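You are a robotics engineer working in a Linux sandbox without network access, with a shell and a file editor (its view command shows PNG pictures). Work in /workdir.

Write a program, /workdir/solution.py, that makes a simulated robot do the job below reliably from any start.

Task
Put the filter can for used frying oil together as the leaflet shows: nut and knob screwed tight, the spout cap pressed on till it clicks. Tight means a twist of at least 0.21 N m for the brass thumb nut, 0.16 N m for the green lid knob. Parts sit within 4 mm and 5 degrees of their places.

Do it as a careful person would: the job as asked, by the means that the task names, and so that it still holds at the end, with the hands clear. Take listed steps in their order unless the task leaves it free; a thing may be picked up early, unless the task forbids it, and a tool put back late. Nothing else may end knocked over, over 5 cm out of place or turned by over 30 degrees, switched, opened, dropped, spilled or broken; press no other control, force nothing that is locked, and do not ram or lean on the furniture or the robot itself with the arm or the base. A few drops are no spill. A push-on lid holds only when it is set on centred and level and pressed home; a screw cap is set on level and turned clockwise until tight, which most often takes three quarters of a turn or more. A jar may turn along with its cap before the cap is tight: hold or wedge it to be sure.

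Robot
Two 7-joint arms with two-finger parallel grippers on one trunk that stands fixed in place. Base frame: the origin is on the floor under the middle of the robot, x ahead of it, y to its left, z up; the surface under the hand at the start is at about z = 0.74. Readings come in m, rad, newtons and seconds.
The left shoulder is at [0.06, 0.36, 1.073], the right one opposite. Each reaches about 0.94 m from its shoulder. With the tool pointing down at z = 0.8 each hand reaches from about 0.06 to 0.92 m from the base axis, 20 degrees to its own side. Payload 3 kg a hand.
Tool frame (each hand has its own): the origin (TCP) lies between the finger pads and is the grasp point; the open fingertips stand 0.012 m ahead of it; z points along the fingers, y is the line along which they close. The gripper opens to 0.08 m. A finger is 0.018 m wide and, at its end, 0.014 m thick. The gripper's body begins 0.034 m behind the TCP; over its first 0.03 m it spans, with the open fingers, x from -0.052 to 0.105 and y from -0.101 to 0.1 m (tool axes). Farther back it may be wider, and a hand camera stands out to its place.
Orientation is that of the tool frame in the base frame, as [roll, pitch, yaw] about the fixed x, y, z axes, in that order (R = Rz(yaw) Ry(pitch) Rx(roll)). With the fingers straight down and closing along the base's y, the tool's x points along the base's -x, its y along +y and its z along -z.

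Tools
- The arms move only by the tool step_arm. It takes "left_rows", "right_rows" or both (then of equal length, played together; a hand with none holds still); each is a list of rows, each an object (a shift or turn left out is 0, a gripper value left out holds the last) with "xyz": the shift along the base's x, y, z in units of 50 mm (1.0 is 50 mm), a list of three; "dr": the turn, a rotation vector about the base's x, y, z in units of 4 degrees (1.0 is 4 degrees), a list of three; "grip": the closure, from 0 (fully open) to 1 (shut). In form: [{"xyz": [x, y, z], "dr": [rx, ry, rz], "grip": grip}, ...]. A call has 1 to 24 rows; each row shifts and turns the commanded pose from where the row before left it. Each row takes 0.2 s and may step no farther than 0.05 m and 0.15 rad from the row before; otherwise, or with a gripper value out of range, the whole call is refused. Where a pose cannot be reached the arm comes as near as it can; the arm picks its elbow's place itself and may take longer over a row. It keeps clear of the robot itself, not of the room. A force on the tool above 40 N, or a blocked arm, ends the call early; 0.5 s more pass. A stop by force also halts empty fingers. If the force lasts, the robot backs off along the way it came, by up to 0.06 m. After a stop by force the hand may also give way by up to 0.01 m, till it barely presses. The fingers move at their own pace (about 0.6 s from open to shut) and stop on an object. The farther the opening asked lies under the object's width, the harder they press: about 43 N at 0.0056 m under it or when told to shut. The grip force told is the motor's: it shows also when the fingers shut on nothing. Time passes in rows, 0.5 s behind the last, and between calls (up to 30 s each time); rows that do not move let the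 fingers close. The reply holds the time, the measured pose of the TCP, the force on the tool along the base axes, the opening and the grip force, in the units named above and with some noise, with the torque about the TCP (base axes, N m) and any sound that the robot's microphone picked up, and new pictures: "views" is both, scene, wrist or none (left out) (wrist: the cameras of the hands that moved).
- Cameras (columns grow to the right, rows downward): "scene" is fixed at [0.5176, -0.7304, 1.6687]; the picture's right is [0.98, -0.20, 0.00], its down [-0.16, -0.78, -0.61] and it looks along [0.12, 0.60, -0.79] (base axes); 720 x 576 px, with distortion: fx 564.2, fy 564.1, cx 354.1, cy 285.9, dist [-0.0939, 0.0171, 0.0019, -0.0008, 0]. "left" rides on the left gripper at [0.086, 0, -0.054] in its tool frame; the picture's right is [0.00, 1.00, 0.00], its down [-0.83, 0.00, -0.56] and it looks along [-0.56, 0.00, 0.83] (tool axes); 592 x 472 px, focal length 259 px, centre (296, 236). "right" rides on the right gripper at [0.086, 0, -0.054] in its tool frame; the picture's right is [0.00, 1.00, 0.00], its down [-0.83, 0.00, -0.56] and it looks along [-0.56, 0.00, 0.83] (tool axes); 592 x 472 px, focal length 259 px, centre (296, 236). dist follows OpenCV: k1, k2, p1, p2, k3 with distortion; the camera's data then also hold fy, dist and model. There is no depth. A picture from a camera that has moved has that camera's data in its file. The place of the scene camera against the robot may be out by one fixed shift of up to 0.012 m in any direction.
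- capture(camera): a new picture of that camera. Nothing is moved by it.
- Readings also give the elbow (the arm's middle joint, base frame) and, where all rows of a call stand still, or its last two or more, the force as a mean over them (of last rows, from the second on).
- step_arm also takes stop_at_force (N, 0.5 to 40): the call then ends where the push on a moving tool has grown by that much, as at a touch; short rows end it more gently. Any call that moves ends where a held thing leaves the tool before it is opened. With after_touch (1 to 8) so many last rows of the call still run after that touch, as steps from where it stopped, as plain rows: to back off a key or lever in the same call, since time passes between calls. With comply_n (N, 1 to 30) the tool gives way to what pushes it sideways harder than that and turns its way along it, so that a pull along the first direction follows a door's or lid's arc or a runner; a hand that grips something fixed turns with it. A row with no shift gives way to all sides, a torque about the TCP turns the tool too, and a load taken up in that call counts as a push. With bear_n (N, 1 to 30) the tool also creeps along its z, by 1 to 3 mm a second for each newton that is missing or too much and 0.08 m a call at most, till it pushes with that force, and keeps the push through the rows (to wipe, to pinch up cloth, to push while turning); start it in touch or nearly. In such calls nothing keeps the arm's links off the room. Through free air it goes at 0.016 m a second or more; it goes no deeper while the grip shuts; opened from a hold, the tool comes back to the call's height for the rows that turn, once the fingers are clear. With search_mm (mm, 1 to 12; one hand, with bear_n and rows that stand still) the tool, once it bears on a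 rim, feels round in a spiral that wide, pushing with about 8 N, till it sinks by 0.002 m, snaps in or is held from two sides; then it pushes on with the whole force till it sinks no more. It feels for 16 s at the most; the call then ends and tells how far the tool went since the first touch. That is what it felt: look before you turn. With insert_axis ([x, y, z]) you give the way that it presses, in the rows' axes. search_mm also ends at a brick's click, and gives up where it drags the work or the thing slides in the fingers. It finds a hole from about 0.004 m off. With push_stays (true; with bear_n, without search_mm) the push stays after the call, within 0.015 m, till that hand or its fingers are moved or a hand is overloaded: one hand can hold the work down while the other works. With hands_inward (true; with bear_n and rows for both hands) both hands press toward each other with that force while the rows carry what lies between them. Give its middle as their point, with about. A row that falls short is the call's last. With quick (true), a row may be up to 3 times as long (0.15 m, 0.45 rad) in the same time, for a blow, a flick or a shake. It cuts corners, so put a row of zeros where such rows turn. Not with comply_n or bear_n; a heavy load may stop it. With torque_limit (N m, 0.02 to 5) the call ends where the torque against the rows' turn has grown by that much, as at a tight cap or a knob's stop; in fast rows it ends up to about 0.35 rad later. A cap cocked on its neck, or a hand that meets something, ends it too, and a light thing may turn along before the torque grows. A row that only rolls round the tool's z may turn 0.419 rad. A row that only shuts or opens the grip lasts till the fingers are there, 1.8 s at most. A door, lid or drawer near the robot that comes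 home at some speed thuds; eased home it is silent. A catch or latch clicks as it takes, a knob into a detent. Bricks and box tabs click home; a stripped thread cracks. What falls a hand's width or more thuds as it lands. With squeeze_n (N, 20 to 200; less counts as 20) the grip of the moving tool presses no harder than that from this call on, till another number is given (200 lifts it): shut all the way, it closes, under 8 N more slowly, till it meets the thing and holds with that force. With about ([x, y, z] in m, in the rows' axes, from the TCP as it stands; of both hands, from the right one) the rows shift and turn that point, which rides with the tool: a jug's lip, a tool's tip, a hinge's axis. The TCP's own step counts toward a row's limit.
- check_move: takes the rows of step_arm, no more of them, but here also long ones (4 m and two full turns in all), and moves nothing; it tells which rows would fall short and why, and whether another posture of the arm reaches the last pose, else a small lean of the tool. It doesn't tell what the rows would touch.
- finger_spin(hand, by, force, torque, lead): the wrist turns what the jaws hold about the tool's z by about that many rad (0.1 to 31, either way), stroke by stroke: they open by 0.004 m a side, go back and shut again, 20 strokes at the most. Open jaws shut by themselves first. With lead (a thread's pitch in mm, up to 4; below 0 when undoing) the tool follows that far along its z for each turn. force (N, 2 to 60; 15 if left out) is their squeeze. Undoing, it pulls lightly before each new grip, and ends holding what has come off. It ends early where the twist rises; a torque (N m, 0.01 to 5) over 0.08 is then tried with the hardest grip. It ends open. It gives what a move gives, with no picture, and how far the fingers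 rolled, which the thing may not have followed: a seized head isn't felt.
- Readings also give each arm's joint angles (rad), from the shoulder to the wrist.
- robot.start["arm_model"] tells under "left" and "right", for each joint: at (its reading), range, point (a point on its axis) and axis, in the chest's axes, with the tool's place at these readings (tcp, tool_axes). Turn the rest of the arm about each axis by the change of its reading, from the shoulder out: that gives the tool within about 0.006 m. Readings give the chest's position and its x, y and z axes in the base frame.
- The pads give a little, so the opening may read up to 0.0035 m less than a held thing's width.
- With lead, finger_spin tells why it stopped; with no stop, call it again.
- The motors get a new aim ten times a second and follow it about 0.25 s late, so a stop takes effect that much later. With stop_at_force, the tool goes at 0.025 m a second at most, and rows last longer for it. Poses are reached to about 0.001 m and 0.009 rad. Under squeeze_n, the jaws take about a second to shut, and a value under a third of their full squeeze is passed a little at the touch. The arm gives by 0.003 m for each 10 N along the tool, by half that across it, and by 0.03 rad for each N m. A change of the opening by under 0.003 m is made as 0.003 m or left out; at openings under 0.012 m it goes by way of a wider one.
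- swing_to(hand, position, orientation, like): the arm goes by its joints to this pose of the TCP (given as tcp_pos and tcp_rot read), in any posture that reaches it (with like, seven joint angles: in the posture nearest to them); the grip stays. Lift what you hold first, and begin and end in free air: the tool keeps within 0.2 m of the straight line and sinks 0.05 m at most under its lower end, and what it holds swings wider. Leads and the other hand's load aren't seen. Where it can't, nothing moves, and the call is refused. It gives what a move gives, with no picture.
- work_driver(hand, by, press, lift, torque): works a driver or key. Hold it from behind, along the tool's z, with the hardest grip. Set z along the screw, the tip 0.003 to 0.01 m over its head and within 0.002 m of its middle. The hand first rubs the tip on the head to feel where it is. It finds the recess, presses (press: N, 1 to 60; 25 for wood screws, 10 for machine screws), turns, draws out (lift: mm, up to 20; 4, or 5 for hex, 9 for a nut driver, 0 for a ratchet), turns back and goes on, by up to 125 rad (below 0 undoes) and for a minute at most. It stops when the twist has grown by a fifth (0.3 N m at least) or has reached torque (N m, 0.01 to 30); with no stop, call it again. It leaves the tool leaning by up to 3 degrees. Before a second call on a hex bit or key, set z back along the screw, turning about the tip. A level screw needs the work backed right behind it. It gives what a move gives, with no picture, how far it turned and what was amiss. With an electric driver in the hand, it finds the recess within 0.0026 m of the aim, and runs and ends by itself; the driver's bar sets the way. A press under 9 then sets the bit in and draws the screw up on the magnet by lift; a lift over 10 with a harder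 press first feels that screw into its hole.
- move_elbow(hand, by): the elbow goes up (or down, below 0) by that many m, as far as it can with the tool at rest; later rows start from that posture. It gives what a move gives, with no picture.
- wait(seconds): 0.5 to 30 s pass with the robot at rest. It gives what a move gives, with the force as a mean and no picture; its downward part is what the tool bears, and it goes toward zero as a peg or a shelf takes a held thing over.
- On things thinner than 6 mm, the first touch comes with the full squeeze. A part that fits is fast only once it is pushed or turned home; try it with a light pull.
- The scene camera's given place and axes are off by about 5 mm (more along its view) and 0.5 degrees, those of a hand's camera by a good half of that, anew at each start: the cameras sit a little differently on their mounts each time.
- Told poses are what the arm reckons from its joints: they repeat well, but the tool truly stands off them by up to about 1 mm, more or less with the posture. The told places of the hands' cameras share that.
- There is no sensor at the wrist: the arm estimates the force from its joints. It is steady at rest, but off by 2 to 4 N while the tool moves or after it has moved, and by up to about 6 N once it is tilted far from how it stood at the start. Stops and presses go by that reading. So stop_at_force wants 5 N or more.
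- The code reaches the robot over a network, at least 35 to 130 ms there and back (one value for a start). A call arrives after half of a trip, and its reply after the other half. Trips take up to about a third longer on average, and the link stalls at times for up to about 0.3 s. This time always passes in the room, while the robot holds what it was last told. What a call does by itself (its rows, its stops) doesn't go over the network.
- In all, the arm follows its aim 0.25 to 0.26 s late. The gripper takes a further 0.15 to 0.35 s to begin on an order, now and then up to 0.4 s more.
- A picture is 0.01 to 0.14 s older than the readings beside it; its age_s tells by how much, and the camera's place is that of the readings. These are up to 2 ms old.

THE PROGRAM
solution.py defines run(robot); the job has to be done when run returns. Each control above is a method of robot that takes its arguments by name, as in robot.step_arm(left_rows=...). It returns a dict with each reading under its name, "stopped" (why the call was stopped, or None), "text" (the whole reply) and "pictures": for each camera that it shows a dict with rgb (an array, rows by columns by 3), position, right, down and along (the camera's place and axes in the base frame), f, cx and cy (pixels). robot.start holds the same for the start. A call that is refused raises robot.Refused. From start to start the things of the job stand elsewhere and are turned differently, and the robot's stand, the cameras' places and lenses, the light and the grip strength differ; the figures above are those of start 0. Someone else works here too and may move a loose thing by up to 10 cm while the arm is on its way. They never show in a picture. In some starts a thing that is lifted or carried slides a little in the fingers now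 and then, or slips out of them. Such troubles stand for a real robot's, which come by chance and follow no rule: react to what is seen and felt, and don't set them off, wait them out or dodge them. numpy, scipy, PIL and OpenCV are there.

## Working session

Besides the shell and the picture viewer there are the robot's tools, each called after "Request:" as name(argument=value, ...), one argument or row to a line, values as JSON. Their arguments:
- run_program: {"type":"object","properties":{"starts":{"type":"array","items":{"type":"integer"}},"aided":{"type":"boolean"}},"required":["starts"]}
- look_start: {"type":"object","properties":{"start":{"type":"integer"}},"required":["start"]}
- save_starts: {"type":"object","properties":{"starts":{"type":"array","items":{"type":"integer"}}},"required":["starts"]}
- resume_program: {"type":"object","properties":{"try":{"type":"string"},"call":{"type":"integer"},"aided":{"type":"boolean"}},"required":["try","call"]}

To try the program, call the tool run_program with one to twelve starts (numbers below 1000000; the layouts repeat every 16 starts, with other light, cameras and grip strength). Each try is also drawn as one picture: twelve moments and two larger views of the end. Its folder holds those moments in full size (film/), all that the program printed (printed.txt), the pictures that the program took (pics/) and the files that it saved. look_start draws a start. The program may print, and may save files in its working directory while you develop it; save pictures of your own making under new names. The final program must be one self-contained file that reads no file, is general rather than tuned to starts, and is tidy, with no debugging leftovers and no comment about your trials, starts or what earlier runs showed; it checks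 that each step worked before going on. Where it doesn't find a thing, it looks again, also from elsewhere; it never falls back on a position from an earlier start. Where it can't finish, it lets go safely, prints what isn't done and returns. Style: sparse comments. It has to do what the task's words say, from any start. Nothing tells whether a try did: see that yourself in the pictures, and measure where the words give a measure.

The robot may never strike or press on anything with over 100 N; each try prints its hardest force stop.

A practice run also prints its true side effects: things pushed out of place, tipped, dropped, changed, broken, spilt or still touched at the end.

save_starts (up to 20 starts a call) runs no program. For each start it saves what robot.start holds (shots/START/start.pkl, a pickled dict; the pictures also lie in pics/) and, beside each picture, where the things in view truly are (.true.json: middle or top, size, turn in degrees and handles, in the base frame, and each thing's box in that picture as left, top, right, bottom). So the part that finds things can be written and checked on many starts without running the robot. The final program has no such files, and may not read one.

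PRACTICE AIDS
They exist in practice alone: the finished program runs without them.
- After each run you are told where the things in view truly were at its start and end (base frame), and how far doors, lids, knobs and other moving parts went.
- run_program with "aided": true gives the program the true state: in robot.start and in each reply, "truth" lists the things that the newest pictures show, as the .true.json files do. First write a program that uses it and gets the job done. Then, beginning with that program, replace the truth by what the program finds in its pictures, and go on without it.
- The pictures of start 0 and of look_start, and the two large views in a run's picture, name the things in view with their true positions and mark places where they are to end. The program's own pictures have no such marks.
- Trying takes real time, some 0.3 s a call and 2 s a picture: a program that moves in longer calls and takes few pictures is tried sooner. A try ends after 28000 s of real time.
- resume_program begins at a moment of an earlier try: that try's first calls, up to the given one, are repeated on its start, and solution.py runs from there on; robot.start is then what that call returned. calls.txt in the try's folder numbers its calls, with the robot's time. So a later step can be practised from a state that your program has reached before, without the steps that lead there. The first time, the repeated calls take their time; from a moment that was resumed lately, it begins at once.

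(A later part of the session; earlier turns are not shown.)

```bash
cd /workdir && cat src/a_base.py src/b_parts.py src/c_camera.py
```

```text
"""Puts the filter can together: bowl, cartridge, nut, sieve, lid, knob, spout cap."""
from collections import namedtuple
from copy import copy
from functools import cached_property
from itertools import product

import cv2
import numpy as np
from scipy.spatial.transform import Rotation

MM, DEG = 0.001, np.pi / 180
TABLE, BOARD = 0.74, 0.008
UP = np.array([0.0, 0.0, 1.0])
DOWN = np.diag([-1.0, 1.0, -1.0])
SIDE = {"left": 1, "right": -1}
OTHER = {"left": "right", "right": "left"}
norm = np.linalg.norm


class Trouble(Exception):
    """A step did not work out and may be tried again."""


class Lost(Trouble):
    """Something is not where it was last seen."""


def vec(*values):
    return np.array(values, float)


def unit(v):
    return v / (norm(v, axis=-1, keepdims=True) + 1e-12)


def flat(v):
    return v * [1, 1, 0]


def heading(angle):
    return np.stack([np.cos(angle), np.sin(angle), 0 * angle], -1)


def circle(n):
    return heading(np.arange(n) * 2 * np.pi / n)


def bearing(v):
    return np.arctan2(v[1], v[0])


def wrap(angle):
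    return (angle + np.pi) % (2 * np.pi) - np.pi


def rot(rotvec):
    return Rotation.from_rotvec(rotvec).as_matrix()


def rotvec(R):
    return Rotation.from_matrix(R).as_rotvec()


def between(a, b):
    return np.arccos(np.clip(a @ b, -1, 1))


def swing(a, b):
    """The least rotation that takes direction a to direction b."""
    axis = np.cross(a, b)
    if norm(axis) < 1e-9:
        axis = np.cross(a, [0.6, 0.64, 0.48])
    return rot(unit(axis) * between(a, b))


class Pose(namedtuple("Pose", "foot axis")):
    """Where a round part is: the middle of its underside, and its upward axis."""

    def at(self, height):
        return self.foot + height * self.axis

    def tilt(self):
        return between(self.axis, UP)

    def out_of(self, p, R):
        return Pose(p + R @ self.foot, R @ self.axis)

    def into(self, p, R):
        return Pose((self.foot - p) @ R, self.axis @ R)
class Part:
    """A solid of revolution.

    outline: its section as (radius, height) corners in mm, counter-clockwise.
    rings: the corners that show as edges, each with its brighter side (1 inside, -1 outside, 0 either).
    walls: the corners from which an outer wall rises.
    seat: the height of its underside above the can's, once it is fitted.
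    """

    def __init__(self, name, outline, rings, walls, seat):
        self.name, self.rings, self.walls = name, rings, walls
        self.outline, self.seat = np.array(outline) * MM, seat * MM
        self.radius, self.height = self.outline.max(0)
        self.small = self.radius < 0.04
        self.run = np.roll(self.outline, -1, 0) - self.outline

    def middle(self, pose):
        return pose.at(self.height / 2)

    @cached_property
    def skin(self):
        rings = [a + run * t for a, run in zip(self.outline, self.run)
                 for t in np.linspace(0, 1, int(norm(run) / 0.009) + 1, endpoint=False)]
        return np.vstack([r * circle(max(12, int(r / MM))) + h * UP for r, h in rings])

    def surface(self, pose):
        return pose.foot + self.skin @ swing(UP, pose.axis).T

    def contour(self, pose, eye, spacing):
        """Points on the edges seen from eye, with their tangents and brighter sides."""
        frame = swing(UP, pose.axis)
        e = (eye - pose.foot) @ frame
        points, tangents, sides = [], [], []
        for k, side in self.rings.items():
            r, h = self.outline[k]
            n = int(np.clip(2 * np.pi * r / spacing, 10, 110))
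            a = np.arange(n) * 2 * np.pi / n
            points.append(r * heading(a) + h * UP)
            tangents.append(heading(a + np.pi / 2) * np.sign(e[2] - h))
            sides.append(np.full(n, side))
        for k in self.walls:
            (r, h), (dr, dh) = self.outline[k], self.run[k]
            cos = (r + (e[2] - h) * dr / dh) / (norm(e[:2]) + 1e-9)
            if abs(cos) < 1:
                t = np.linspace(0.15, 0.85, int(np.clip(dh * np.sqrt(1 - cos ** 2) / spacing, 2, 14)))[:, None]
                for a in bearing(e) + np.arccos(cos) * vec(1, -1):
                    points.append((r + t * dr) * heading(a) + (h + t * dh) * UP)
                    tangents.append(np.tile(unit(dr * heading(a) + dh * UP), (len(t), 1)))
                    sides.append(np.zeros(len(t)))
        return pose.foot + np.vstack(points) @ frame.T, np.vstack(tangents) @ frame.T, np.concatenate(sides)

    def hides(self, pose, points, eye):
        """Whether the part lies between each of the points and eye."""
        frame = swing(UP, pose.axis)
        o, d = (points - pose.foot) @ frame, unit(eye - points) @ frame
        (r0, h0), (dr, dh) = self.outline.T, self.run.T
        u, v = dh * r0 + dr * (o[:, 2:] - h0), dr * d[:, 2:]
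        a = dh ** 2 * (d[:, :2] ** 2).sum(1)[:, None] - v * v
        b = dh ** 2 * (o[:, :2] * d[:, :2]).sum(1)[:, None] - u * v
        c = dh ** 2 * (o[:, :2] ** 2).sum(1)[:, None] - u * u
        disc = np.where(dh == 0, 0, b * b - a * c)
        hidden = np.zeros(len(points), bool)
        for sign in (1, -1):
            t = (sign * np.sqrt(np.abs(disc)) - b) / (a + 1e-30)
            q = o[:, None] + t[..., None] * d[:, None]
            s = ((norm(q[..., :2], axis=2) - r0) * dr + (q[..., 2] - h0) * dh) / (dr ** 2 + dh ** 2)
            met = (disc >= 0) & ((u + v * t) * dh >= 0) & (s > 0) & (s < 1)
            hidden |= (met & (t > 0.8 * MM)).any(1)
        return hidden


CAN = Part("can", [(0, 0), (57, 0), (59.8, 2.5), (60.1, 110), (57.4, 110), (57.4, 3), (0, 3)],
           {2: 0, 3: 1, 4: -1}, [2], 0)
BOWL = Part("bowl", [(0, 0), (50, 0), (55, 28), (66, 33), (66.6, 80), (64.2, 80), (64, 35), (52, 30),
                     (31, 21), (31, 4), (3.3, 4), (3.3, 44.5), (0, 44.5)],
            {4: 1, 5: -1, 8: 0, 11: 0}, [], 80)
CARTRIDGE = Part("cartridge", [(4.5, 0), (26, 0), (29, 3.5), (29, 27), (28.1, 28), (6.1, 28), (4.5, 26)],
                 {2: 0, 4: 0, 5: 0}, [2], 84)
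NUT = Part("nut", [(3.5, 0), (8, 0), (8, 5), (14.6, 5), (14.8, 18), (3.5, 18)],
           {1: 0, 3: 0, 4: 0, 5: 0}, [3], 112)
SIEVE = Part("sieve", [(0, 0), (55, 0), (62, 24.5), (70, 24.5), (70.2, 27), (59.7, 26.7), (54, 3), (0, 3)],
             {4: 0, 5: 0}, [], 136)
LID = Part("lid", [(56, 0), (58, 0), (58, 8), (68, 8), (68.2, 11), (12.9, 17), (12.9, 26.6), (3, 26.6), (3, 37),
                   (0, 37), (0, 14), (56, 9)],
           {4: 0, 5: 0, 6: 0}, [5], 156)
KNOB = Part("knob", [(0, 0), (11.3, 0), (11.3, 15), (15.5, 15.5), (15.7, 27), (12, 29), (0, 30)],
            {1: 0, 3: 0, 4: 0}, [1, 3], 182)
CAP = Part("cap", [(7.5, 0), (11, 0), (11, 17.2), (9, 18), (0, 18), (0, 16), (7.5, 16)],
           {0: 0, 1: 0, 2: 0}, [1], 96)
SPOUT = Part("spout", [(0, 0), (9.5, 0), (9.5, 5), (7.2, 5), (7.2, 17), (5, 17), (5, 7), (0, 7)],
             {2: 0, 3: 0, 4: 0, 5: 0}, [3], 91)
STEPS = [BOWL, CARTRIDGE, NUT, SIEVE, LID, KNOB, CAP]
SPOUT_REACH = 0.1055
LENS = vec(0.086, 0, -0.054)
LENS_AXES = np.array([[0, 1, 0], [-0.82707, 0, -0.5621], [-0.5621, 0, 0.82707]]).T
# The white outline of a finger as its hand's camera sees it: pairs of ends, in mm from the pad's face.
FINGER_EDGES = np.array([
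    [(8.47, 9.2, 10.79), (8.18, 14.32, 10.9)], [(8.71, 14.42, 10.32), (9.08, 14.33, -8.55)],
    [(9.3, 15.99, -6.11), (10.52, 25.16, -21.91)], [(10.55, 25.14, -21.93), (10.51, 25.19, -34.0)],
    [(8.92, 9.23, -8.03), (8.88, 9.04, 10.34)], [(-8.99, 7.71, -5.46), (9.59, 7.81, -5.27)],
    [(-9.66, 12.23, -13.06), (-9.11, 7.81, -5.37)]]) * MM
FINGER_BOXES = np.array([
    [(-10, -0.5, -9.5), (10, 15.5, 12)], [(-11, 7, -14), (11, 21.5, -5)],
    [(-11, 11, -21), (11, 25.5, -12)], [(-12, 8, -40), (12, 26.5, -18)], [(-22, -45, -90), (22, 110, -34)]]) * MM
# Ranges of log brightness, hue and chroma.
COLOURS = {
    "can": ((-0.6, 1.2), (-10, 45), (0.06, 0.45)), "bowl": ((-3, 2), (-180, 180), (0, 0.3)),
    "cartridge": ((-0.4, 1.2), (0, 38), (0.26, 0.8)), "nut": ((-1.5, 1.2), (-8, 18), (0.55, 3)),
    "sieve": ((0.05, 2), (-180, 180), (0, 0.16)), "lid": ((0.3, 2), (-180, 180), (0, 0.3)),
    "knob": ((-1.5, 0.6), (-120, -78), (0.12, 0.8)), "cap": ((-1.2, 1.2), (17, 45), (0.6, 3)),
    "purple board": ((-0.7, 0.7), (145, 175), (0.17, 0.7)), "green board": ((-0.7, 0.7), (-80, -55), (0.15, 0.5)),
    "paper": ((0.2, 2), (-180, 180), (0, 0.25)), "handle": ((-3, -0.25), (-180, 180), (0, 0.3)),
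    "table": ((-0.6, 0.4), (-180, 180), (0, 0.09))}


def sample(image, uv):
    grid = uv.reshape(-1, uv.shape[-2], 2).astype(np.float32)
    values = cv2.remap(image, grid[..., 0], grid[..., 1], cv2.INTER_LINEAR, borderMode=cv2.BORDER_REPLICATE)
    return values.reshape(uv.shape[:-1] + image.shape[2:])


def robust_step(J, misfit, prior, offset):
    """One Gauss-Newton step that gives little weight to stray points; prior pulls offset to zero."""
    weight = 1 / (1 + misfit ** 2 / 4) ** 2
    H = (J.T * weight) @ J + prior
    return np.linalg.solve(H, (J.T * weight) @ misfit - prior @ offset)


class Sight:
    """The geometry of a hand's camera at one pose of that hand."""

    def __init__(self, camera, p, R, opening, load=None):
        self.camera, self.tool, self.opening, self.load = camera, (p, R), opening, load
        self.f, self.centre, self.size = camera.f, camera.centre, camera.size
        self.mount(camera.shift)

    def mount(self, shift):
        p, R = self.tool
        self.eye, self.axes = p + R @ (LENS + shift[:3]), R @ LENS_AXES @ rot(shift[3:])

    def pixel(self, points):
        q = (points - self.eye) @ self.axes
        return q[..., :2] / np.maximum(q[..., 2:], 1e-4) * self.f + self.centre

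    def ray(self, uv):
        d = (uv - self.centre) / self.f
        return np.concatenate([d, np.ones_like(d[..., :1])], -1) @ self.axes.T

    def on_level(self, uv, z):
        d = self.ray(uv)
        return self.eye + d * (z - self.eye[2]) / np.minimum(d[..., 2:], -1e-3)

    def inside(self, uv):
        return ((uv > 3) & (uv < self.size - 4)).all(-1)

    def shows(self, points):
        """Whether the points are in the picture and clear of the hand's own fingers and load."""
        p, R = self.tool
        o, eye = (points - p) @ R, (self.eye - p) @ R
        boxes = FINGER_BOXES + [0, self.opening / 2, 0]
        boxes = np.vstack([boxes, boxes * [1, -1, 1]])
        t = (boxes - o[:, None, None]) / (eye - o + 1e-12)[:, None, None]
        hit = np.maximum(t.min(2).max(2), 0) < t.max(2).min(2)
        covered = hit.any(1) | (self.load.part.hides(self.load.hold, o, eye) if self.load else False)
        return self.inside(self.pixel(points)) & ~covered


class View(Sight):
    """A picture taken from a sight."""

    def __init__(self, rgb, *sight):
        super().__init__(*sight)
        self.smooth = cv2.GaussianBlur(rgb.astype(np.float32), (0, 0), 0.7)
        self.tones = self.smooth @ np.float32([[0.33, 1.1, 0.35], [0.34, -1.1, 0.35], [0.33, 0, -0.7]])

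    @cached_property
    def free(self):
        """The pixels that the hand's own fingers and load leave free."""
        p, R = self.tool
        mask = np.ones(self.smooth.shape[:2], np.uint8)
        solids = [np.array(list(product(*box.T))) * [1, side, 1]
                  for box, side in product(FINGER_BOXES + [0, self.opening / 2, 0], (1, -1))]
        for corners in solids + ([self.load.part.surface(self.load.hold)] if self.load else []):
            corners[:, 2] = np.maximum(corners[:, 2], -0.05)
            cv2.fillConvexPoly(mask, cv2.convexHull(self.pixel(p + corners @ R.T).astype(np.int32)), 0)
        return cv2.erode(mask, np.ones((5, 5), np.uint8)) > 0

    @cached_property
    def colours(self):
        """Log brightness, hue (degrees from yellow toward red) and chroma, all against the table's grey."""
        r, g, b = cv2.split(np.log((self.smooth + 10) / (self.camera.grey + 10)))
        red, yellow = r - g, (r + g) / 2 - b
        return cv2.merge([(r + g + b) / 3, np.degrees(np.arctan2(red, yellow)), np.hypot(red, yellow)])

    def mask(self, name):
        return cv2.inRange(self.colours, *zip(*COLOURS[name])) > 0

    def across(self, points, tangents):
        """The pixels of edge points, the edges' normals there, and pixels along those per metre of shift."""
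        uv = self.pixel(points)
        t = unit(self.pixel(points + 1e-4 * tangents) - uv)
        n = np.stack([-t[:, 1], t[:, 0]], 1)
        depth = (points - self.eye) @ self.axes[:, 2:]
        slope = np.c_[n * self.f, -(n * (uv - self.centre)).sum(1)] / depth
        return uv, n, slope @ self.axes.T

    def contrast(self, uv, n, side, reach):
        """How much of an edge there is at half-pixel steps along each normal, from 0 to 1."""
        s = np.arange(-2 * reach - 2, 2 * reach + 3) / 2
        tones = sample(self.tones, uv[:, None] + n[:, None] * s[:, None])
        step = tones[:, :-4] - tones[:, 4:]
        size = norm(step, axis=2) * (step[..., 0] * side[:, None] >= 0)
        return s[2:-2], size ** 2 / (size ** 2 + 1.2 * (tones[:, 2:-2, 0] + 20))

    def edges(self, uv, n, side, reach):
        """The offsets of the likeliest edges along the normals, and their strengths."""
        s, c = self.contrast(uv, n, side, reach + 1)
        peak = (c[:, 1:-1] >= c[:, :-2]) & (c[:, 1:-1] > c[:, 2:])
        worth = peak * c[:, 1:-1] * np.exp(-0.5 * (s[1:-1] / (0.8 * reach)) ** 2)
        k, i = worth.argmax(1), np.arange(len(uv))
        a, b, d = (np.sqrt(c[i, k + j] / (1 - c[i, k + j])) for j in range(3))
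        fine = np.clip(0.5 * (a - d) / (a - 2 * b + d - 1e-9), -0.5, 0.5)
        return s[k + 1] + fine / 2, c[i, k + 1] * peak[i, k]


class Camera:
    """What a hand's camera is found to be like: its place on its mount, and the table's colour in it."""

    def __init__(self, picture):
        self.f, self.centre = picture["f"], vec(picture["cx"], picture["cy"]) - 0.5
        self.size = vec(*picture["rgb"].shape[1::-1])
        self.shift, self.grey = np.zeros(6), np.full(3, 100, np.float32)

    @staticmethod
    def finger_edges(view):
        t = np.linspace(0.15, 0.85, 9)[:, None, None]
        a, b = FINGER_EDGES[:, 0], FINGER_EDGES[:, 1]
        points = (a + t * (b - a)).reshape(-1, 3) + [0, view.opening / 2, 0]
        tangents = np.tile(unit(b - a), (len(t), 1))
        p, R = view.tool
        return p + np.vstack([points, points * [1, -1, 1]]) @ R.T, np.vstack([tangents, tangents * [-1, 1, -1]]) @ R.T

    def calibrate(self, views):
        """Finds the mount from the fingers in the pictures; returns the share of their edges that fit."""
        grid = np.array(list(product(np.arange(-14, 15, 1.5) * MM, repeat=3)))
        score = 0
        for view in views:
            view.mount(np.zeros(6))
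            points, tangents = self.finger_edges(view)
            n = view.across(points, tangents)[1]
            uv = view.pixel(points - (grid @ view.tool[1].T)[:, None])
            grey = cv2.GaussianBlur(view.tones[..., 0], (0, 0), 1.3)
            score += np.clip(sample(grey, uv + 2 * n) - sample(grey, uv - 2 * n), 0, 60).sum(1)
        self.shift = np.r_[grid[score.argmax()], 0, 0, 0]
        prior = np.diag(vec(4 * MM, 4 * MM, 4 * MM, 0.25 * DEG, 0.25 * DEG, 0.25 * DEG) ** -2)
        for reach in (5, 4, 3, 2, 2, 2, 2):
            J, misfit = [], []
            for view in views:
                view.mount(self.shift)
                points, tangents = self.finger_edges(view)
                uv, n, slope = view.across(points, tangents)
                off, strength = view.edges(uv, n, -np.ones(len(uv)), reach)
                use = (strength > 0.5) & view.inside(uv + [0, 20])
                J.append(np.c_[-slope @ view.tool[1], np.cross(slope, points - view.eye) @ view.axes][use])
                misfit.append(off[use])
            noise = 0.15 * reach
            misfit = np.concatenate(misfit)
            self.shift = self.shift + robust_step(np.vstack(J) / noise, misfit / noise, prior, self.shift)
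        floor = np.array([(x, y, TABLE) for x in np.arange(0.4, 0.85, 0.02) for y in np.arange(-0.45, 0.5, 0.02)])
        seen = []
        for view in views:
            view.mount(self.shift)
            seen.append(sample(view.smooth, view.pixel(floor[view.shows(floor)])))
        seen = np.vstack(seen) + 1
        cast = np.median(seen / seen.mean(1, keepdims=True), 0)
        self.grey = np.float32(cast * np.median(seen.mean(1)))
        return (np.abs(misfit) < 0.7).sum() / (len(views) * len(points))
```

```bash
cd /workdir && cat src/d_fit.py src/e_find.py src/f_arm.py
```

```text
def seen_contour(part, pose, view, others):
    spacing = 3.5 * norm(part.middle(pose) - view.eye) / view.f
    points, tangents, sides = part.contour(pose, view.eye, spacing)
    keep = view.shows(points) & ~part.hides(pose, points, view.eye)
    for other, place in others:
        keep &= ~other.hides(place, points, view.eye)
    return points[keep], tangents[keep], sides[keep]


def shift_to_fit(part, pose, views, others, span):
    """The pose, shifted along the table by up to span to where its edges fit best."""
    steps = np.linspace(-span, span, 21)
    shifts = np.array([(x, y, 0) for x in steps for y in steps])
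    score = -norm(shifts, axis=1) / span
    for view in views:
        points, tangents, sides = seen_contour(part, pose, view, others)
        if len(points):
            uv, n, slope = view.across(points, tangents)
            off = shifts @ slope.T
            s, c = view.contrast(uv, n, sides, int(min(np.abs(off).max(), 80)) + 1)
            c = cv2.GaussianBlur(c, (9, 1), 1.5)
            score += c[np.arange(len(uv)), np.clip(np.rint((off - s[0]) * 2).astype(int), 0, len(s) - 1)].sum(1)
    return Pose(pose.foot + shifts[score.argmax()], pose.axis)


def fit(part, guess, views, others=(), give=(0.01, 0.01, 0.004), lean=(0.1, 0.1, 0.1), axes=np.eye(3),
        reaches=(5, 4, 3, 2, 2, 2)):
    """Fits a part's edges to the pictures; give and lean tell how sure the guess is, along and about axes."""
    prior = np.zeros((6, 6))
    prior[:3, :3], prior[3:, 3:] = (axes * vec(*give) ** -2) @ axes.T, (axes * vec(*lean) ** -2) @ axes.T
    pose, moved = guess, np.zeros(6)
    for reach in reaches:
        J, misfit = [np.zeros((0, 6))], [np.zeros(0)]
        for view in views:
            points, tangents, sides = seen_contour(part, pose, view, others)
            if len(points):
                uv, n, slope = view.across(points, tangents)
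                off, strength = view.edges(uv, n, sides, reach)
                sure = strength / (0.3 * reach)
                J.append(np.c_[slope, np.cross(points - part.middle(pose), slope)] * sure[:, None])
                misfit.append(off * sure)
        across = np.eye(3) - np.outer(pose.axis, pose.axis)
        J = np.vstack(J)
        moved += robust_step(np.c_[J[:, :3], J[:, 3:] @ across], np.concatenate(misfit), prior, moved)
        axis = rot(moved[3:]) @ guess.axis
        pose = Pose(part.middle(guess) + moved[:3] - axis * part.height / 2, axis)
    return pose


def support(part, pose, views, others=()):
    """For each edge point that ought to show, how well the pictures bear it out, from 0 to 1."""
    found = [np.zeros(0)]
    for view in views:
        points, tangents, sides = seen_contour(part, pose, view, others)
        if len(points):
            off, strength = view.edges(*view.across(points, tangents)[:2], sides, 2)
            found.append(strength * np.exp(-0.5 * (off / 1.1) ** 2))
    return np.concatenate(found)


def quality(part, pose, views, others=()):
    found = support(part, pose, views, others)
    return found.sum() / (len(found) + 5)
CELL = 0.0025
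GRID = np.stack(np.meshgrid(np.arange(0.2, 1.15, CELL), np.arange(-0.72, 0.78, CELL), [0.0], indexing="ij"), -1)[:, :, 0]


def from_above(view, image, z):
    """The image as it falls on the level z of the grid, and where it does."""
    uv = view.pixel(GRID + z * UP)
    known = (sample(view.free.astype(np.float32), uv) > 0.99) & view.inside(uv)
    return sample(image.astype(np.float32), uv), known.astype(np.float32)


def share_from_above(views, colour, z):
    maps = [from_above(view, view.mask(colour), z) for view in views]
    return sum(m * known for m, known in maps) / (sum(known for _, known in maps) + 0.01)


def proposals(part, views, base, count=3):
    """Likely places of a part: small ones by their colour, large ones by their rim."""
    r, h = part.outline[part.outline[:, 0].argmax()]
    n = int((2.3 if part.small else 1.1) * r / CELL)
    x, y = np.mgrid[-n:n + 1, -n:n + 1] * CELL
    radius, total, weight = np.hypot(x, y), 0, 0.3

    def over(image, kernel):
        return cv2.filter2D(image, -1, np.float32(kernel), borderType=cv2.BORDER_CONSTANT)

    for view in views:
        if part.small:
            mask, known = from_above(view, view.mask(part.name), base + part.height / 2)
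            core, around = radius < r, (radius > 1.7 * r) & (radius < 2.3 * r)
            total += over(mask * known, core / core.sum() - around / around.sum())
        else:
            grey, known = from_above(view, np.log(view.tones[..., 0] + 15), base + h)
            slope = cv2.Sobel(grey, -1, 1, 0) * 1j + cv2.Sobel(grey, -1, 0, 1)
            edge = slope ** 2 / (np.abs(slope) ** 2 + 0.3) * known
            core = np.exp(-0.5 * ((radius - r) / CELL) ** 2)
            ring = core / core.sum() * np.exp(2j * np.arctan2(y, x))
            total += over(np.float32(edge.real), ring.real) + over(np.float32(edge.imag), ring.imag)
        weight += over(known, core / core.sum())
    score, found = total / weight, []
    while len(found) < count and score.max() > 0.06:
        found.append(GRID[np.unravel_index(score.argmax(), score.shape)] + base * UP)
        score[norm(GRID[..., :2] - found[-1][:2], axis=2) < max(0.03, 0.6 * r)] = 0
    return found


def colour_match(part, pose, views):
    """How well the part's colour fills its outline and, for a small part, keeps within it."""
    both, either = 0, 1
    for view in views:
        if view.shows(part.middle(pose)[None])[0]:
            drawn = np.zeros(view.free.shape, np.uint8)
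            hull = cv2.convexHull(np.rint(view.pixel(part.surface(pose)) * 8).astype(np.int32))
            cv2.fillConvexPoly(drawn, hull, 1, shift=3)
            inside = drawn > 0
            if part.small:
                span = part.radius * view.f / norm(pose.foot - view.eye)
                cv2.polylines(drawn, [hull], True, 1, int(np.clip(span, 2, 30)), shift=3)
            coloured = view.mask(part.name) & (drawn > 0) & view.free
            both += (coloured & inside).sum()
            either += (coloured | inside & view.free).sum()
    return both / either


def resting_poses(part, spot, ground):
    """The ways in which the part may rest at the spot, each with a bonus for being likely."""
    under = ground(spot + part.radius * circle(16))
    middle = flat(spot) + (under.mean() + part.height / 2) * UP
    yield Pose(middle - part.height / 2 * UP, UP), 0.04
    if np.ptp(under) > 0 and part not in (NUT, KNOB, CAP):
        axis = unit(UP - 0.16 * unit((under - under.mean()) @ circle(16)))
        yield Pose(middle - part.height / 2 * axis, axis), 0.03
    if part.small:
        for way in circle(12 if part in (KNOB, CAP) else 7):
            axis = unit(way + 0.25 * UP * (part is KNOB))
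            yield Pose(flat(spot) + (under.min() + part.radius) * UP - part.height / 2 * axis, axis), 0
    if part in (KNOB, CAP):
        yield Pose(middle + part.height / 2 * UP, -UP), 0


def settle(part, spot, views, ground, others=()):
    """The pose near the spot that explains the pictures best, and its score."""
    ranked = []
    for pose, bonus in resting_poses(part, spot, ground):
        pose = shift_to_fit(part, pose, views, others, 0.012 if part.small else 0.02)
        ranked.append((likeness(part, pose, views, others) + bonus, pose, bonus))
    best = (0, None)
    for _, pose, bonus in sorted(ranked, key=lambda r: -r[0])[:5]:
        pose = fit(part, pose, views, others, give=(0.01, 0.01, 0.003), lean=(0.1, 0.1, 0.25))
        best = max(best, (likeness(part, pose, views, others) + bonus, pose), key=lambda b: b[0])
    return best[0], best[1] and levelled(part, best[1], views, ground, others)


def levelled(part, pose, views, ground, others):
    """The pose fitted again as standing flat, if that is how the part seems to stand."""
    under = ground(pose.foot + (part.radius - 2 * MM) * circle(24))
    if pose.tilt() > (12 if part.radius < 0.02 else 3) * DEG or np.ptp(under) or abs(pose.foot[2] - under[0]) > 5 * MM:
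        return pose
    guess = Pose(flat(part.middle(pose)) + under[0] * UP, UP)
    return fit(part, guess, views, others, give=(0.005, 0.005, 0.05 * MM), lean=(1e-4,) * 3, reaches=(3, 2, 2))


def wrong_end(pose, views):
    """How much speaks against the cap being this way round: its top is even, its open end is shaded inside."""
    disc = np.vstack([r * circle(12) for r in vec(2, 4.5, 7) * MM]) @ swing(UP, pose.axis).T
    votes = []
    for view in views:
        facing = unit(view.eye - CAP.middle(pose)) @ pose.axis
        end = pose.at(CAP.height * (facing > 0)) + disc
        if abs(facing) > 0.35 and view.shows(end).all():
            spread = sample(view.colours[..., 0], view.pixel(end)).std()
            votes.append(np.clip((spread - 0.11) / 0.05, -1, 1) * np.sign(facing))
    return max(0, np.mean(votes)) if votes else 0


def likeness(part, pose, views, others):
    edges, colour = quality(part, pose, views, others), colour_match(part, pose, views)
    if part is CAP:
        edges -= 0.4 * wrong_end(pose, views)
    return (edges + colour) / 2 if part.small else edges * min(1, colour / 0.45)


def find_board(views, colour):
    """The corners of a drying board, or None."""
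    mask = np.uint8(share_from_above(views, colour, TABLE + BOARD) > 0.55)
    mask = cv2.morphologyEx(mask, cv2.MORPH_OPEN, np.ones((5, 5), np.uint8))
    outlines = [c for c in cv2.findContours(mask, cv2.RETR_EXTERNAL, cv2.CHAIN_APPROX_SIMPLE)[0]
                if cv2.contourArea(c) * CELL ** 2 > 0.003]
    if outlines:
        return GRID[0, 0, :2] + cv2.boxPoints(cv2.minAreaRect(np.vstack(outlines)))[:, ::-1] * CELL
    return None


def find_leaflet(views):
    """The middle of the leaflet's lower edge, and the level direction in which it leans away."""
    paper = np.float32(share_from_above(views, "paper", TABLE))
    along, found = np.linspace(-0.2, 0.2, 41)[:, None], []
    middles = GRID[200:330, 40:360:4].reshape(-1, 1, 3)
    for away in heading(np.arange(-10, 11) * DEG):
        line = middles + along * np.cross(UP, away)

        def cover(depth):
            return sample(paper, ((line + depth * away - GRID[0, 0]) / CELL)[..., 1::-1]).mean(1)

        score = (cover(0.004) + cover(0.02)) / 2 - cover(-0.005) - 1.5 * (middles[:, 0, 0] - 0.8)
        score[cover(0.004) - cover(-0.005) < 0.4] = -np.inf
        found.append((score.max(), middles[score.argmax(), 0] + TABLE * UP, away))
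    score, foot, away = max(found, key=lambda f: f[0])
    return (foot, away) if np.isfinite(score) else None


def find_spout(foot, views, others):
    """The level direction from the can's axis to its spout."""
    ways = circle(180)
    marks = {"can": [(75, 47), (88, 58), (100, 72), (104, 84)],
             "handle": [(-80, 92), (-92, 92), (-104, 85), (-108, 65)]}
    score = 0
    for view, (colour, places) in product(views, marks.items()):
        points = np.vstack([foot + (r * ways + h * UP) * MM for r, h in places])
        seen = view.shows(points)
        for part, pose in others:
            seen &= ~part.hides(pose, points, view.eye)
        hit = sample(view.mask(colour).astype(np.float32), view.pixel(points))
        score += ((hit - 0.4) * seen).reshape(len(places), -1).sum(0)
    return ways[sum(np.roll(score, k) for k in range(-2, 3)).argmax()]
# The hand behind its fingers, as boxes in the tool's frame: palm, plug, camera, wrist.
BODY_BOXES = np.array([
    [(-22, -101, -60), (22, 101, -34)], [(-32, -103, -115), (32, 103, -50)], [(-52, -18, -85), (-25, 18, -46)],
    [(25, -10, -95), (75, 10, -60)], [(72, -20, -90), (113, 20, -48)], [(-75, -75, -160), (75, 75, -122)],
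    [(-55, -55, -290), (55, 55, -105)]]) * MM
ROLL_MIDDLE, ROLL_SPAN = -0.785, 2.6


def shoulder(name):
    return vec(0.06, 0.36 * SIDE[name], 1.073)


def posture(name, p, R):
    """The arm's stretch, its wrist's bend and its last joint's angle from mid-range, with the elbow up."""
    z = R[:, 2]
    neck = p - 0.207 * z - shoulder(name)
    forearm = unit(flat(neck))
    for _ in range(3):
        out = unit(forearm - (forearm @ z) * z)
        wrist = neck - 0.088 * out
        stretch = norm(wrist)
        dip = np.arccos(min((stretch ** 2 + 0.0476) / (0.7856 * stretch), 1)) + 0.2116 - np.arcsin(wrist[2] / stretch)
        forearm = np.cos(dip) * unit(flat(wrist)) - np.sin(dip) * UP
    roll = SIDE[name] * np.arctan2(-out @ R[:, 1], -out @ R[:, 0])
    return stretch, between(forearm, z) * np.sign(out @ flat(neck)), wrap(roll - ROLL_MIDDLE)


def strain(name, p, R):
    """How awkward a pose is for the arm; infinite where it is out of reach."""
    stretch, bend, roll = posture(name, p, R)
    if not (0.3 < stretch < 0.697 and 0.25 < bend < 2.2 and abs(roll) < ROLL_SPAN):
        return np.inf
    return (max(0, stretch - 0.65) / 0.04) ** 2 + (max(0, 0.6 - bend) / 0.3) ** 2 + (roll / ROLL_SPAN) ** 4


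def way(name, start, end, stride):
    """Poses from start to end, turning the way round that the last joint allows."""
    (p0, R0), (p1, R1) = start, end
    lean0, lean1 = (rotvec(swing(-UP, R[:, 2])) for R in (R0, R1))
    yaw0, yaw1 = bearing(-(rot(-lean0) @ R0)[:, 0]), bearing(-(rot(-lean1) @ R1)[:, 0])
    rolled = SIDE[name] * (posture(name, *end)[2] - posture(name, *start)[2])
    turn = rolled + wrap(yaw1 - yaw0 - rolled)
    count = int(max(norm(p1 - p0) / stride, (abs(turn) + norm(lean1 - lean0)) / min(4 * stride, 0.14))) + 1
    return [(p0 + t * (p1 - p0), rot(lean0 + t * (lean1 - lean0)) @ rot((yaw0 + t * turn) * UP) @ DOWN)
            for t in np.linspace(0, 1, count + 1)]


def row(shift=(0, 0, 0), turn=(0, 0, 0)):
    return {"xyz": [float(s) / 0.05 for s in shift], "dr": [float(t) / (4 * DEG) for t in turn]}


def hand_boxes(opening, load=None):
    fingers = FINGER_BOXES[:4] + [0, opening / 2, 0]
    boxes = [fingers, np.sort(fingers * [1, -1, 1], axis=1), BODY_BOXES]
    if load:
        points = load.part.surface(load.hold)
        boxes.append([[points.min(0), points.max(0)]])
    return np.vstack(boxes)


def box_points(boxes, count=2):
    shares = np.array(list(product(np.linspace(0, 1, count), repeat=3)))
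    return (boxes[:, :1] + shares * (boxes[:, 1:] - boxes[:, :1])).reshape(-1, 3)


# A held part, its pose in the tool's frame, and the pose that the hand's camera then makes of it.
Load = namedtuple("Load", "part hold seen")


class Arm:
    """One arm with its gripper and camera."""

    def __init__(self, robot, name, readings):
        self.robot, self.name, self.readings = robot, name, readings
        self.camera = Camera(robot.start["pictures"][name])
        self.load, self.sounds = None, []

    def read(self, key):
        return np.array(self.readings[f"{self.name}_{key}"], float)

    @property
    def p(self):
        return self.read("tcp_pos")

    @property
    def R(self):
        return Rotation.from_euler("xyz", self.read("tcp_rot")).as_matrix()

    @property
    def opening(self):
        return float(self.read("opening"))

    def step(self, rows, **options):
        """Plays the rows; returns why they were stopped, if they were."""
        for k in range(0, len(rows), 24):
            self.readings.update(self.robot.step_arm(**{self.name + "_rows": rows[k:k + 24]}, **options))
            self.sounds += [line for line in self.readings["text"].splitlines() if line.startswith("heard")]
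            if self.readings["stopped"]:
                break
        stopped = self.readings["stopped"]
        if self.load and self.opening < max(0.5 * MM, GRIPS[self.load.part].width - 6 * MM):
            lost, self.load = self.load.part, None
            raise Lost(f"the {lost.name} slipped out of the fingers")
        return stopped

    def follow(self, poses):
        stopped = self.step([row(p1 - p0, rotvec(R1 @ R0.T)) for (p0, R0), (p1, R1) in zip(poses, poses[1:])])
        if stopped:
            raise Trouble(stopped)

    def shift(self, by, stride=0.01):
        self.follow(way(self.name, (self.p, self.R), (self.p + by, self.R), stride))

    def move(self, p, R, within=0.4 * MM, stride=0.02):
        """Goes straight to the pose and takes out what error is left."""
        for _ in range(4):
            if norm(self.p - p) < within and norm(rotvec(R @ self.R.T)) < 12 * within:
                return
            self.follow(way(self.name, (self.p, self.R), (p, R), stride))
        if norm(self.p - p) > within + 2 * MM or norm(rotvec(R @ self.R.T)) > 12 * within + 0.03:
            raise Trouble(f"the {self.name} hand fell short of its aim")

    def feel(self, by, stride=1.5 * MM, force=6):
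        """Shifts the tool until it touches something; returns whether it did."""
        count = int(norm(by) / stride) + 1
        return bool(self.step([row(by / count)] * count, stop_at_force=force))

    def grip(self, opening):
        self.load = None
        self.step([{"grip": float(np.clip(1 - opening / 0.08, 0, 1))}])

    def raise_elbow(self):
        if abs(self.read("joint angles")[6] - ROLL_MIDDLE - posture(self.name, self.p, self.R)[2]) > 0.25:
            self.readings.update(self.robot.move_elbow(hand=self.name, by=0.3))

    def look(self):
        self.step([row()], views="wrist")
        return View(self.readings["pictures"][self.name]["rgb"], self.camera, self.p, self.R, self.opening, self.load)
```

```bash
cd /workdir && cat src/g_scene.py src/h_plan.py
```

```text
# The middle lines of the spout and the handle: distance from the can's axis toward the spout, and height.
CAN_TUBES = np.array([(65, 39), (75, 47), (88, 58), (97, 69), (103, 80), (-68, 92), (-80, 92), (-92, 92),
                      (-103, 85), (-106, 72), (-106, 58), (-102, 45), (-88, 32), (-72, 27)]) * MM
LEFT_WALL = 0.57


class Scene:
    """What is known of the things on the table."""

    def __init__(self):
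        self.poses, self.fitted = {}, [CAN]
        self.boards, self.leaflet, self.spout = [], None, None

    def ground(self, points):
        z = np.full(len(points), TABLE)
        for a, b, _, d in self.boards:
            shares = np.linalg.solve(np.c_[b - a, d - a], (points[:, :2] - a).T)
            z[((shares > 0) & (shares < 1)).all(0)] = TABLE + BOARD
        return z

    def others(self, part):
        return [(other, pose) for other, pose in self.poses.items() if other is not part]

    def top(self):
        """The uppermost large part of the can as it stands."""
        return [part for part in self.fitted if not part.small][-1]

    def height(self):
        return TABLE + max(part.seat + part.height for part in self.fitted)

    def seat(self, part):
        """Where a part belongs."""
        middle = flat(self.poses[self.top()].foot)
        return Pose(middle + SPOUT_REACH * self.spout * (part in (CAP, SPOUT)) + (TABLE + part.seat) * UP, UP)

    def put_can(self, middle):
        for part in self.fitted:
            self.poses[part] = Pose(flat(middle) + (TABLE + part.seat) * UP, UP)
        if CAP in self.fitted:
            self.poses[CAP] = self.seat(CAP)

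    def beyond_leaflet(self, points):
        if self.leaflet is None:
            return points[..., 0] - 0.95
        foot, away = self.leaflet
        return (points - foot) @ away

    def cloud(self, without=None):
        """Points on everything that a hand has to keep clear of."""
        points = [np.zeros((0, 3))] + [part.surface(pose) for part, pose in self.others(without)]
        if self.spout is not None:
            tubes = self.seat(CAN).foot + CAN_TUBES[:, :1] * self.spout + CAN_TUBES[:, 1:] * UP
            points += [tubes + 0.009 * d for d in np.vstack([np.eye(3), -np.eye(3)])]
            points.append(SPOUT.surface(self.seat(SPOUT)))
        for corners in self.boards:
            shares = np.linspace(0, 1, 50)[:, None, None]
            edge = (corners + shares * (np.roll(corners, 1, 0) - corners)).reshape(-1, 2)
            points.append(np.c_[edge, np.full(len(edge), TABLE + BOARD - 2 * MM)])
        if self.leaflet:
            foot, away = self.leaflet
            rise = 0.5 * away + 0.866 * UP
            points.append([foot - 0.008 * away + s * np.cross(UP, away) + t * rise
                           for s in np.arange(-0.25, 0.251, 0.0125) for t in np.arange(0, 0.33, 0.0125)])
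        return np.vstack(points)

    def gap(self, cloud, boxes, p, R):
        """The least distance, up to 0.03 m, from the boxes at that pose of the tool to anything."""
        local = (cloud - p) @ R
        local = local[((local > boxes[:, 0].min(0) - 0.03) & (local < boxes[:, 1].max(0) + 0.03)).all(1), None]
        outside = np.maximum(np.maximum(boxes[:, 0] - local, local - boxes[:, 1]), 0)
        corners = p + box_points(boxes) @ R.T
        return min(np.sqrt((outside ** 2).sum(2).min(initial=0.03 ** 2)),
                   (corners[:, 2] - self.ground(corners)).min() + 3 * MM,
                   LEFT_WALL - corners[:, 1].max(), 0.15 - self.beyond_leaflet(corners).max())

    def free_spots(self, part):
        """Level places between the arms where the part may be put down, the roomiest first."""
        cloud = self.cloud(part)
        tall = cloud[:, 2] > TABLE + 0.05
        spots = []
        for x, y in product(np.arange(0.4, 0.65, 0.02), np.arange(-0.16, 0.22, 0.02)):
            distance = norm(cloud[:, :2] - (x, y), axis=1)
            room = distance.min() - part.radius
            if room > 0.012:
                worth = min(room, 0.05) + 0.5 * min(distance[tall].min(), 0.13) - 0.15 * np.hypot(x - 0.5, y)
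                spots.append((worth, vec(x, y, self.ground(vec(x, y, 0)[None])[0])))
        return [spot for _, spot in sorted(spots, key=lambda s: -s[0])]
# How a part is handled. Lengths in m from the part's axis and underside.
#   reach, tips: where the fingertips go; roll: the hand's outward lean along a sloping wall.
#   width: the opening on the part; wide: the opening to come and go with.
#   lean: the most that the hand may lean, about its closing line, when the part is put in.
#   meet, rest: how far above its seat the part first meets the can, and is let go.
Grip = namedtuple("Grip", "reach tips roll width wide lean meet rest")
GRIPS = {part: Grip(*vec(*row_) * [MM, MM, DEG, MM, MM, DEG, MM, MM]) for part, row_ in {
    BOWL: (65.3, 59.5, 0, 2, 30, 31, 30, 0),
    CARTRIDGE: (0, 20.5, 0, 56.7, 67, 3, 41, 13.5),
    NUT: (0, 6.5, 0, 29.5, 44, 3, 12, 8),
    SIEVE: (58, 10.3, 13, 4.5, 34, 6, 24, 18),
    LID: (0, 18.5, 0, 25, 42, 26, 8, 0),
    KNOB: (0, 13.5, 0, 30.7, 46, 3, 12, 3),
    CAP: (0, 3, 0, 21, 36, 31, 13, 1)}.items()}
BANDS = {CARTRIDGE: 15 * MM, NUT: 11.5 * MM, KNOB: 21 * MM, CAP: 10 * MM}
HOVER = 0.05
SPINS = np.arange(24) * 15 * DEG
X, Y = np.eye(3)[:2]

Plan = namedtuple("Plan", "cost name hold R")


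def stands(pose):
    return pose.tilt() < 25 * DEG


def lean_of(hold):
    return np.arctan2(hold.axis[0], -hold.axis[2])


def holds(part, pose):
    """The poses in the tool's frame in which the part can be taken as it rests, each with a cost."""
    grip = GRIPS[part]
    if stands(pose):
        most = {SIEVE: 0, BOWL: 30, LID: 30}.get(part, 35)
        for lean, side in product(np.arange(-most, most + 1, 5) * DEG, (1, -1) if grip.reach else (1,)):
            point = vec(0, side * grip.reach, grip.tips + (10.5 * np.cos(lean) + 9 * abs(np.sin(lean))) * MM)
            yield 3 * abs(lean), Pose(0 * UP, UP).into(point, rot(-side * grip.roll * X) @ rot(lean * Y) @ DOWN)
    elif part.small:
        for lean, back in product(np.arange(-180, 180, 7.5) * DEG, vec(0, 3, 5, 7) * MM):
            R = rot(lean * Y) @ DOWN
            if abs(abs(lean) - pose.tilt()) < 52 * DEG:
                point = BANDS[part] * UP - (back + max(0, part.radius - 0.022)) * R[:, 2]
                yield 6 * abs(lean) + (back / 0.006) ** 2, Pose(0 * UP, UP).into(point, R)


def frame(axis, across):
    y = unit(across - (across @ axis) * axis)
    return np.c_[np.cross(y, axis), y, axis]


def tool_poses(hold, pose):
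    """Poses of the tool, all round the part's axis, that have the held part at that pose."""
    across = unit(np.cross(UP, pose.axis)) if pose.tilt() > 0.01 else Y
    there, held = frame(pose.axis, across), frame(hold.axis, Y)
    turns = [there @ rot(spin * UP) @ held.T for spin in SPINS]
    return [(pose.foot - R @ hold.foot, R) for R in turns]


def tool_pose(hold, pose, near):
    """The pose of the tool, turned least from near, that has the held part at that pose."""
    R = swing(near @ hold.axis, pose.axis) @ near
    return pose.foot - R @ hold.foot, R


def cheapest(options, extra):
    """The (cost, option) that is cheapest once extra(option), which is never negative, is added."""
    best = (np.inf, None)
    for cost, option in sorted(options, key=lambda o: o[0]):
        if cost >= best[0]:
            break
        best = min(best, (cost + extra(option), option), key=lambda b: b[0])
    return best


class Planner:
    """Chooses hands and their poses by reach and room."""

    def __init__(self, scene, without, extra=()):
        self.scene, self.cloud = scene, np.vstack([scene.cloud(without), *extra])

    def tightness(self, boxes, poses, least, ample=0.012):
        cost = 0
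        for p, R in poses:
            gap = self.scene.gap(self.cloud, boxes, p, R)
            if gap < least:
                return np.inf
            cost = max(cost, 2 * max(0, 1 - gap / ample) ** 2)
        return cost

    def reach(self, name, part, hold, pose, least=2.5 * MM, bias=lambda p, R: 0):
        """The cost and the turn of the tool with which that hand best has the part at that pose."""
        boxes = hand_boxes(GRIPS[part].wide)
        options = [(strain(name, p, R) + strain(name, p - HOVER * R[:, 2], R) + bias(p, R), (p, R))
                   for p, R in tool_poses(hold, pose) if R[2, 2] < -0.6]
        cost, best = cheapest(options, lambda o: self.tightness(
            boxes, [(o[0] - back * o[1][:, 2], o[1]) for back in (0, 0.015, 0.035)], least))
        return cost, best and best[1]

    def put_in(self, name, part, hold):
        """The cost and the turn of the tool for putting the held part into its place."""
        if abs(lean_of(hold)) > GRIPS[part].lean:
            return np.inf, None
        # The cap's hand comes from the spout's side with its camera low, which leaves room for the other hand.
        if part is CAP and (SIDE[name] * self.scene.spout[1] < 0 or lean_of(hold) > 0):
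            return np.inf, None
        pose = Pose(self.scene.seat(part).at(GRIPS[part].rest + 8 * MM * (part is SIEVE)), UP)
        # A part that is screwed on starts with the wrist wound back.
        bias = (lambda p, R: 2 * (1 - SIDE[name] * posture(name, p, R)[2] / ROLL_SPAN)) if part in (NUT, KNOB) else (lambda p, R: 0)
        return self.reach(name, part, hold, pose, 0.1 * MM, bias)

    def put_down(self, name, part, hold, spot):
        """The cost, the part's pose and the tool's turn for leaving the held part at the spot, as upright as may be."""
        lean, boxes = lean_of(hold), hand_boxes(GRIPS[part].wide)
        options = []
        for tip in np.arange(0, abs(lean) + 0.01 if part.small else 0.01, 6 * DEG):
            level = swing(DOWN @ rot(np.sign(lean) * tip * Y) @ hold.axis, UP) @ DOWN
            for R in (rot(spin * UP) @ level for spin in SPINS):
                pose = hold.out_of(0 * UP, R)
                p = spot - flat(part.middle(pose)) - part.surface(pose)[:, 2].min() * UP
                options.append((8 * tip + strain(name, p, R) + strain(name, p + 0.1 * UP, R), (p, R)))
        return cheapest(options, lambda o: self.tightness(boxes, [(o[0] + 3 * MM * UP, o[1])], 3 * MM))

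    def direct(self, part, pose):
        """The best way to take the part that lets the same hand put it in."""
        def total(option):
            name, hold = option
            cost = self.put_in(name, part, hold)[0]
            return cost if cost == np.inf else cost + self.reach(name, part, hold, pose)[0]

        cost, best = cheapest([(c, (name, hold)) for c, hold in holds(part, pose) for name in SIDE], total)
        return best and Plan(cost, *best, self.reach(best[0], part, best[1], pose)[1])

    def detour(self, part, pose):
        """The best way to take the part so as to put it down again between the arms."""
        spots = self.scene.free_spots(part)[:1]

        def total(option):
            name, hold = option
            cost = self.reach(name, part, hold, pose)[0]
            return cost if cost == np.inf else cost + self.put_down(name, part, hold, spots[0])[0]

        cost, best = cheapest([(c, (name, hold)) for c, hold in holds(part, pose) for name in SIDE if spots], total)
        return best and Plan(cost, *best, self.reach(best[0], part, best[1], pose)[1])

    def vantage(self, arm, part, pose, eyes, lowest):
        """A pose of the hand from which the part shows well, from another side than from the eyes."""
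        middle, boxes = part.middle(pose), hand_boxes(arm.opening, arm.load)
        outward, corners = unit(flat(middle - shoulder(arm.name))), box_points(boxes)
        others = self.scene.others(part)
        options = []
        for yaw, lean, aim in product(SPINS[::2], vec(0, 15, 30) * DEG, vec(34, 19, 4) * DEG):
            R = rot(lean * np.cross(outward, UP)) @ rot(yaw * UP) @ DOWN
            line = R @ vec(np.sin(aim), 0, -np.cos(aim))
            low = (corners - LENS) @ R[2]
            nearest = max(0.15 + 1.1 * part.radius, (lowest - middle[2] - low.min()) / line[2])
            for distance in (nearest, nearest + 0.06):
                p = middle + distance * line - R @ LENS
                cost = strain(arm.name, p, R) + 8 * distance + lean + 4 * (between(line, UP) - 0.55) ** 2
                cost += sum(3 * max(0, 1 - between(line, unit(eye - middle)) / 0.9) for eye in eyes)
                cost += 0.15 * norm(rotvec(R @ arm.R.T)) + 2 * (1 - abs(unit(flat(line)) @ pose.axis)) * (not stands(pose))
                options.append((cost, (p, R)))

        def hidden(option):
            tight = self.tightness(boxes, [option], 0.015, 0.03)
            if tight == np.inf:
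                return tight
            sight = Sight(arm.camera, *option, arm.opening, arm.load)
            points = part.contour(pose, sight.eye, 0.012)[0]
            points = points[~part.hides(pose, points, sight.eye)]
            seen = sight.shows(points)
            for other, place in others:
                seen &= ~other.hides(place, points, sight.eye)
            return tight + 5 * (1 - seen.mean())

        return cheapest(options, hidden)[1]
```

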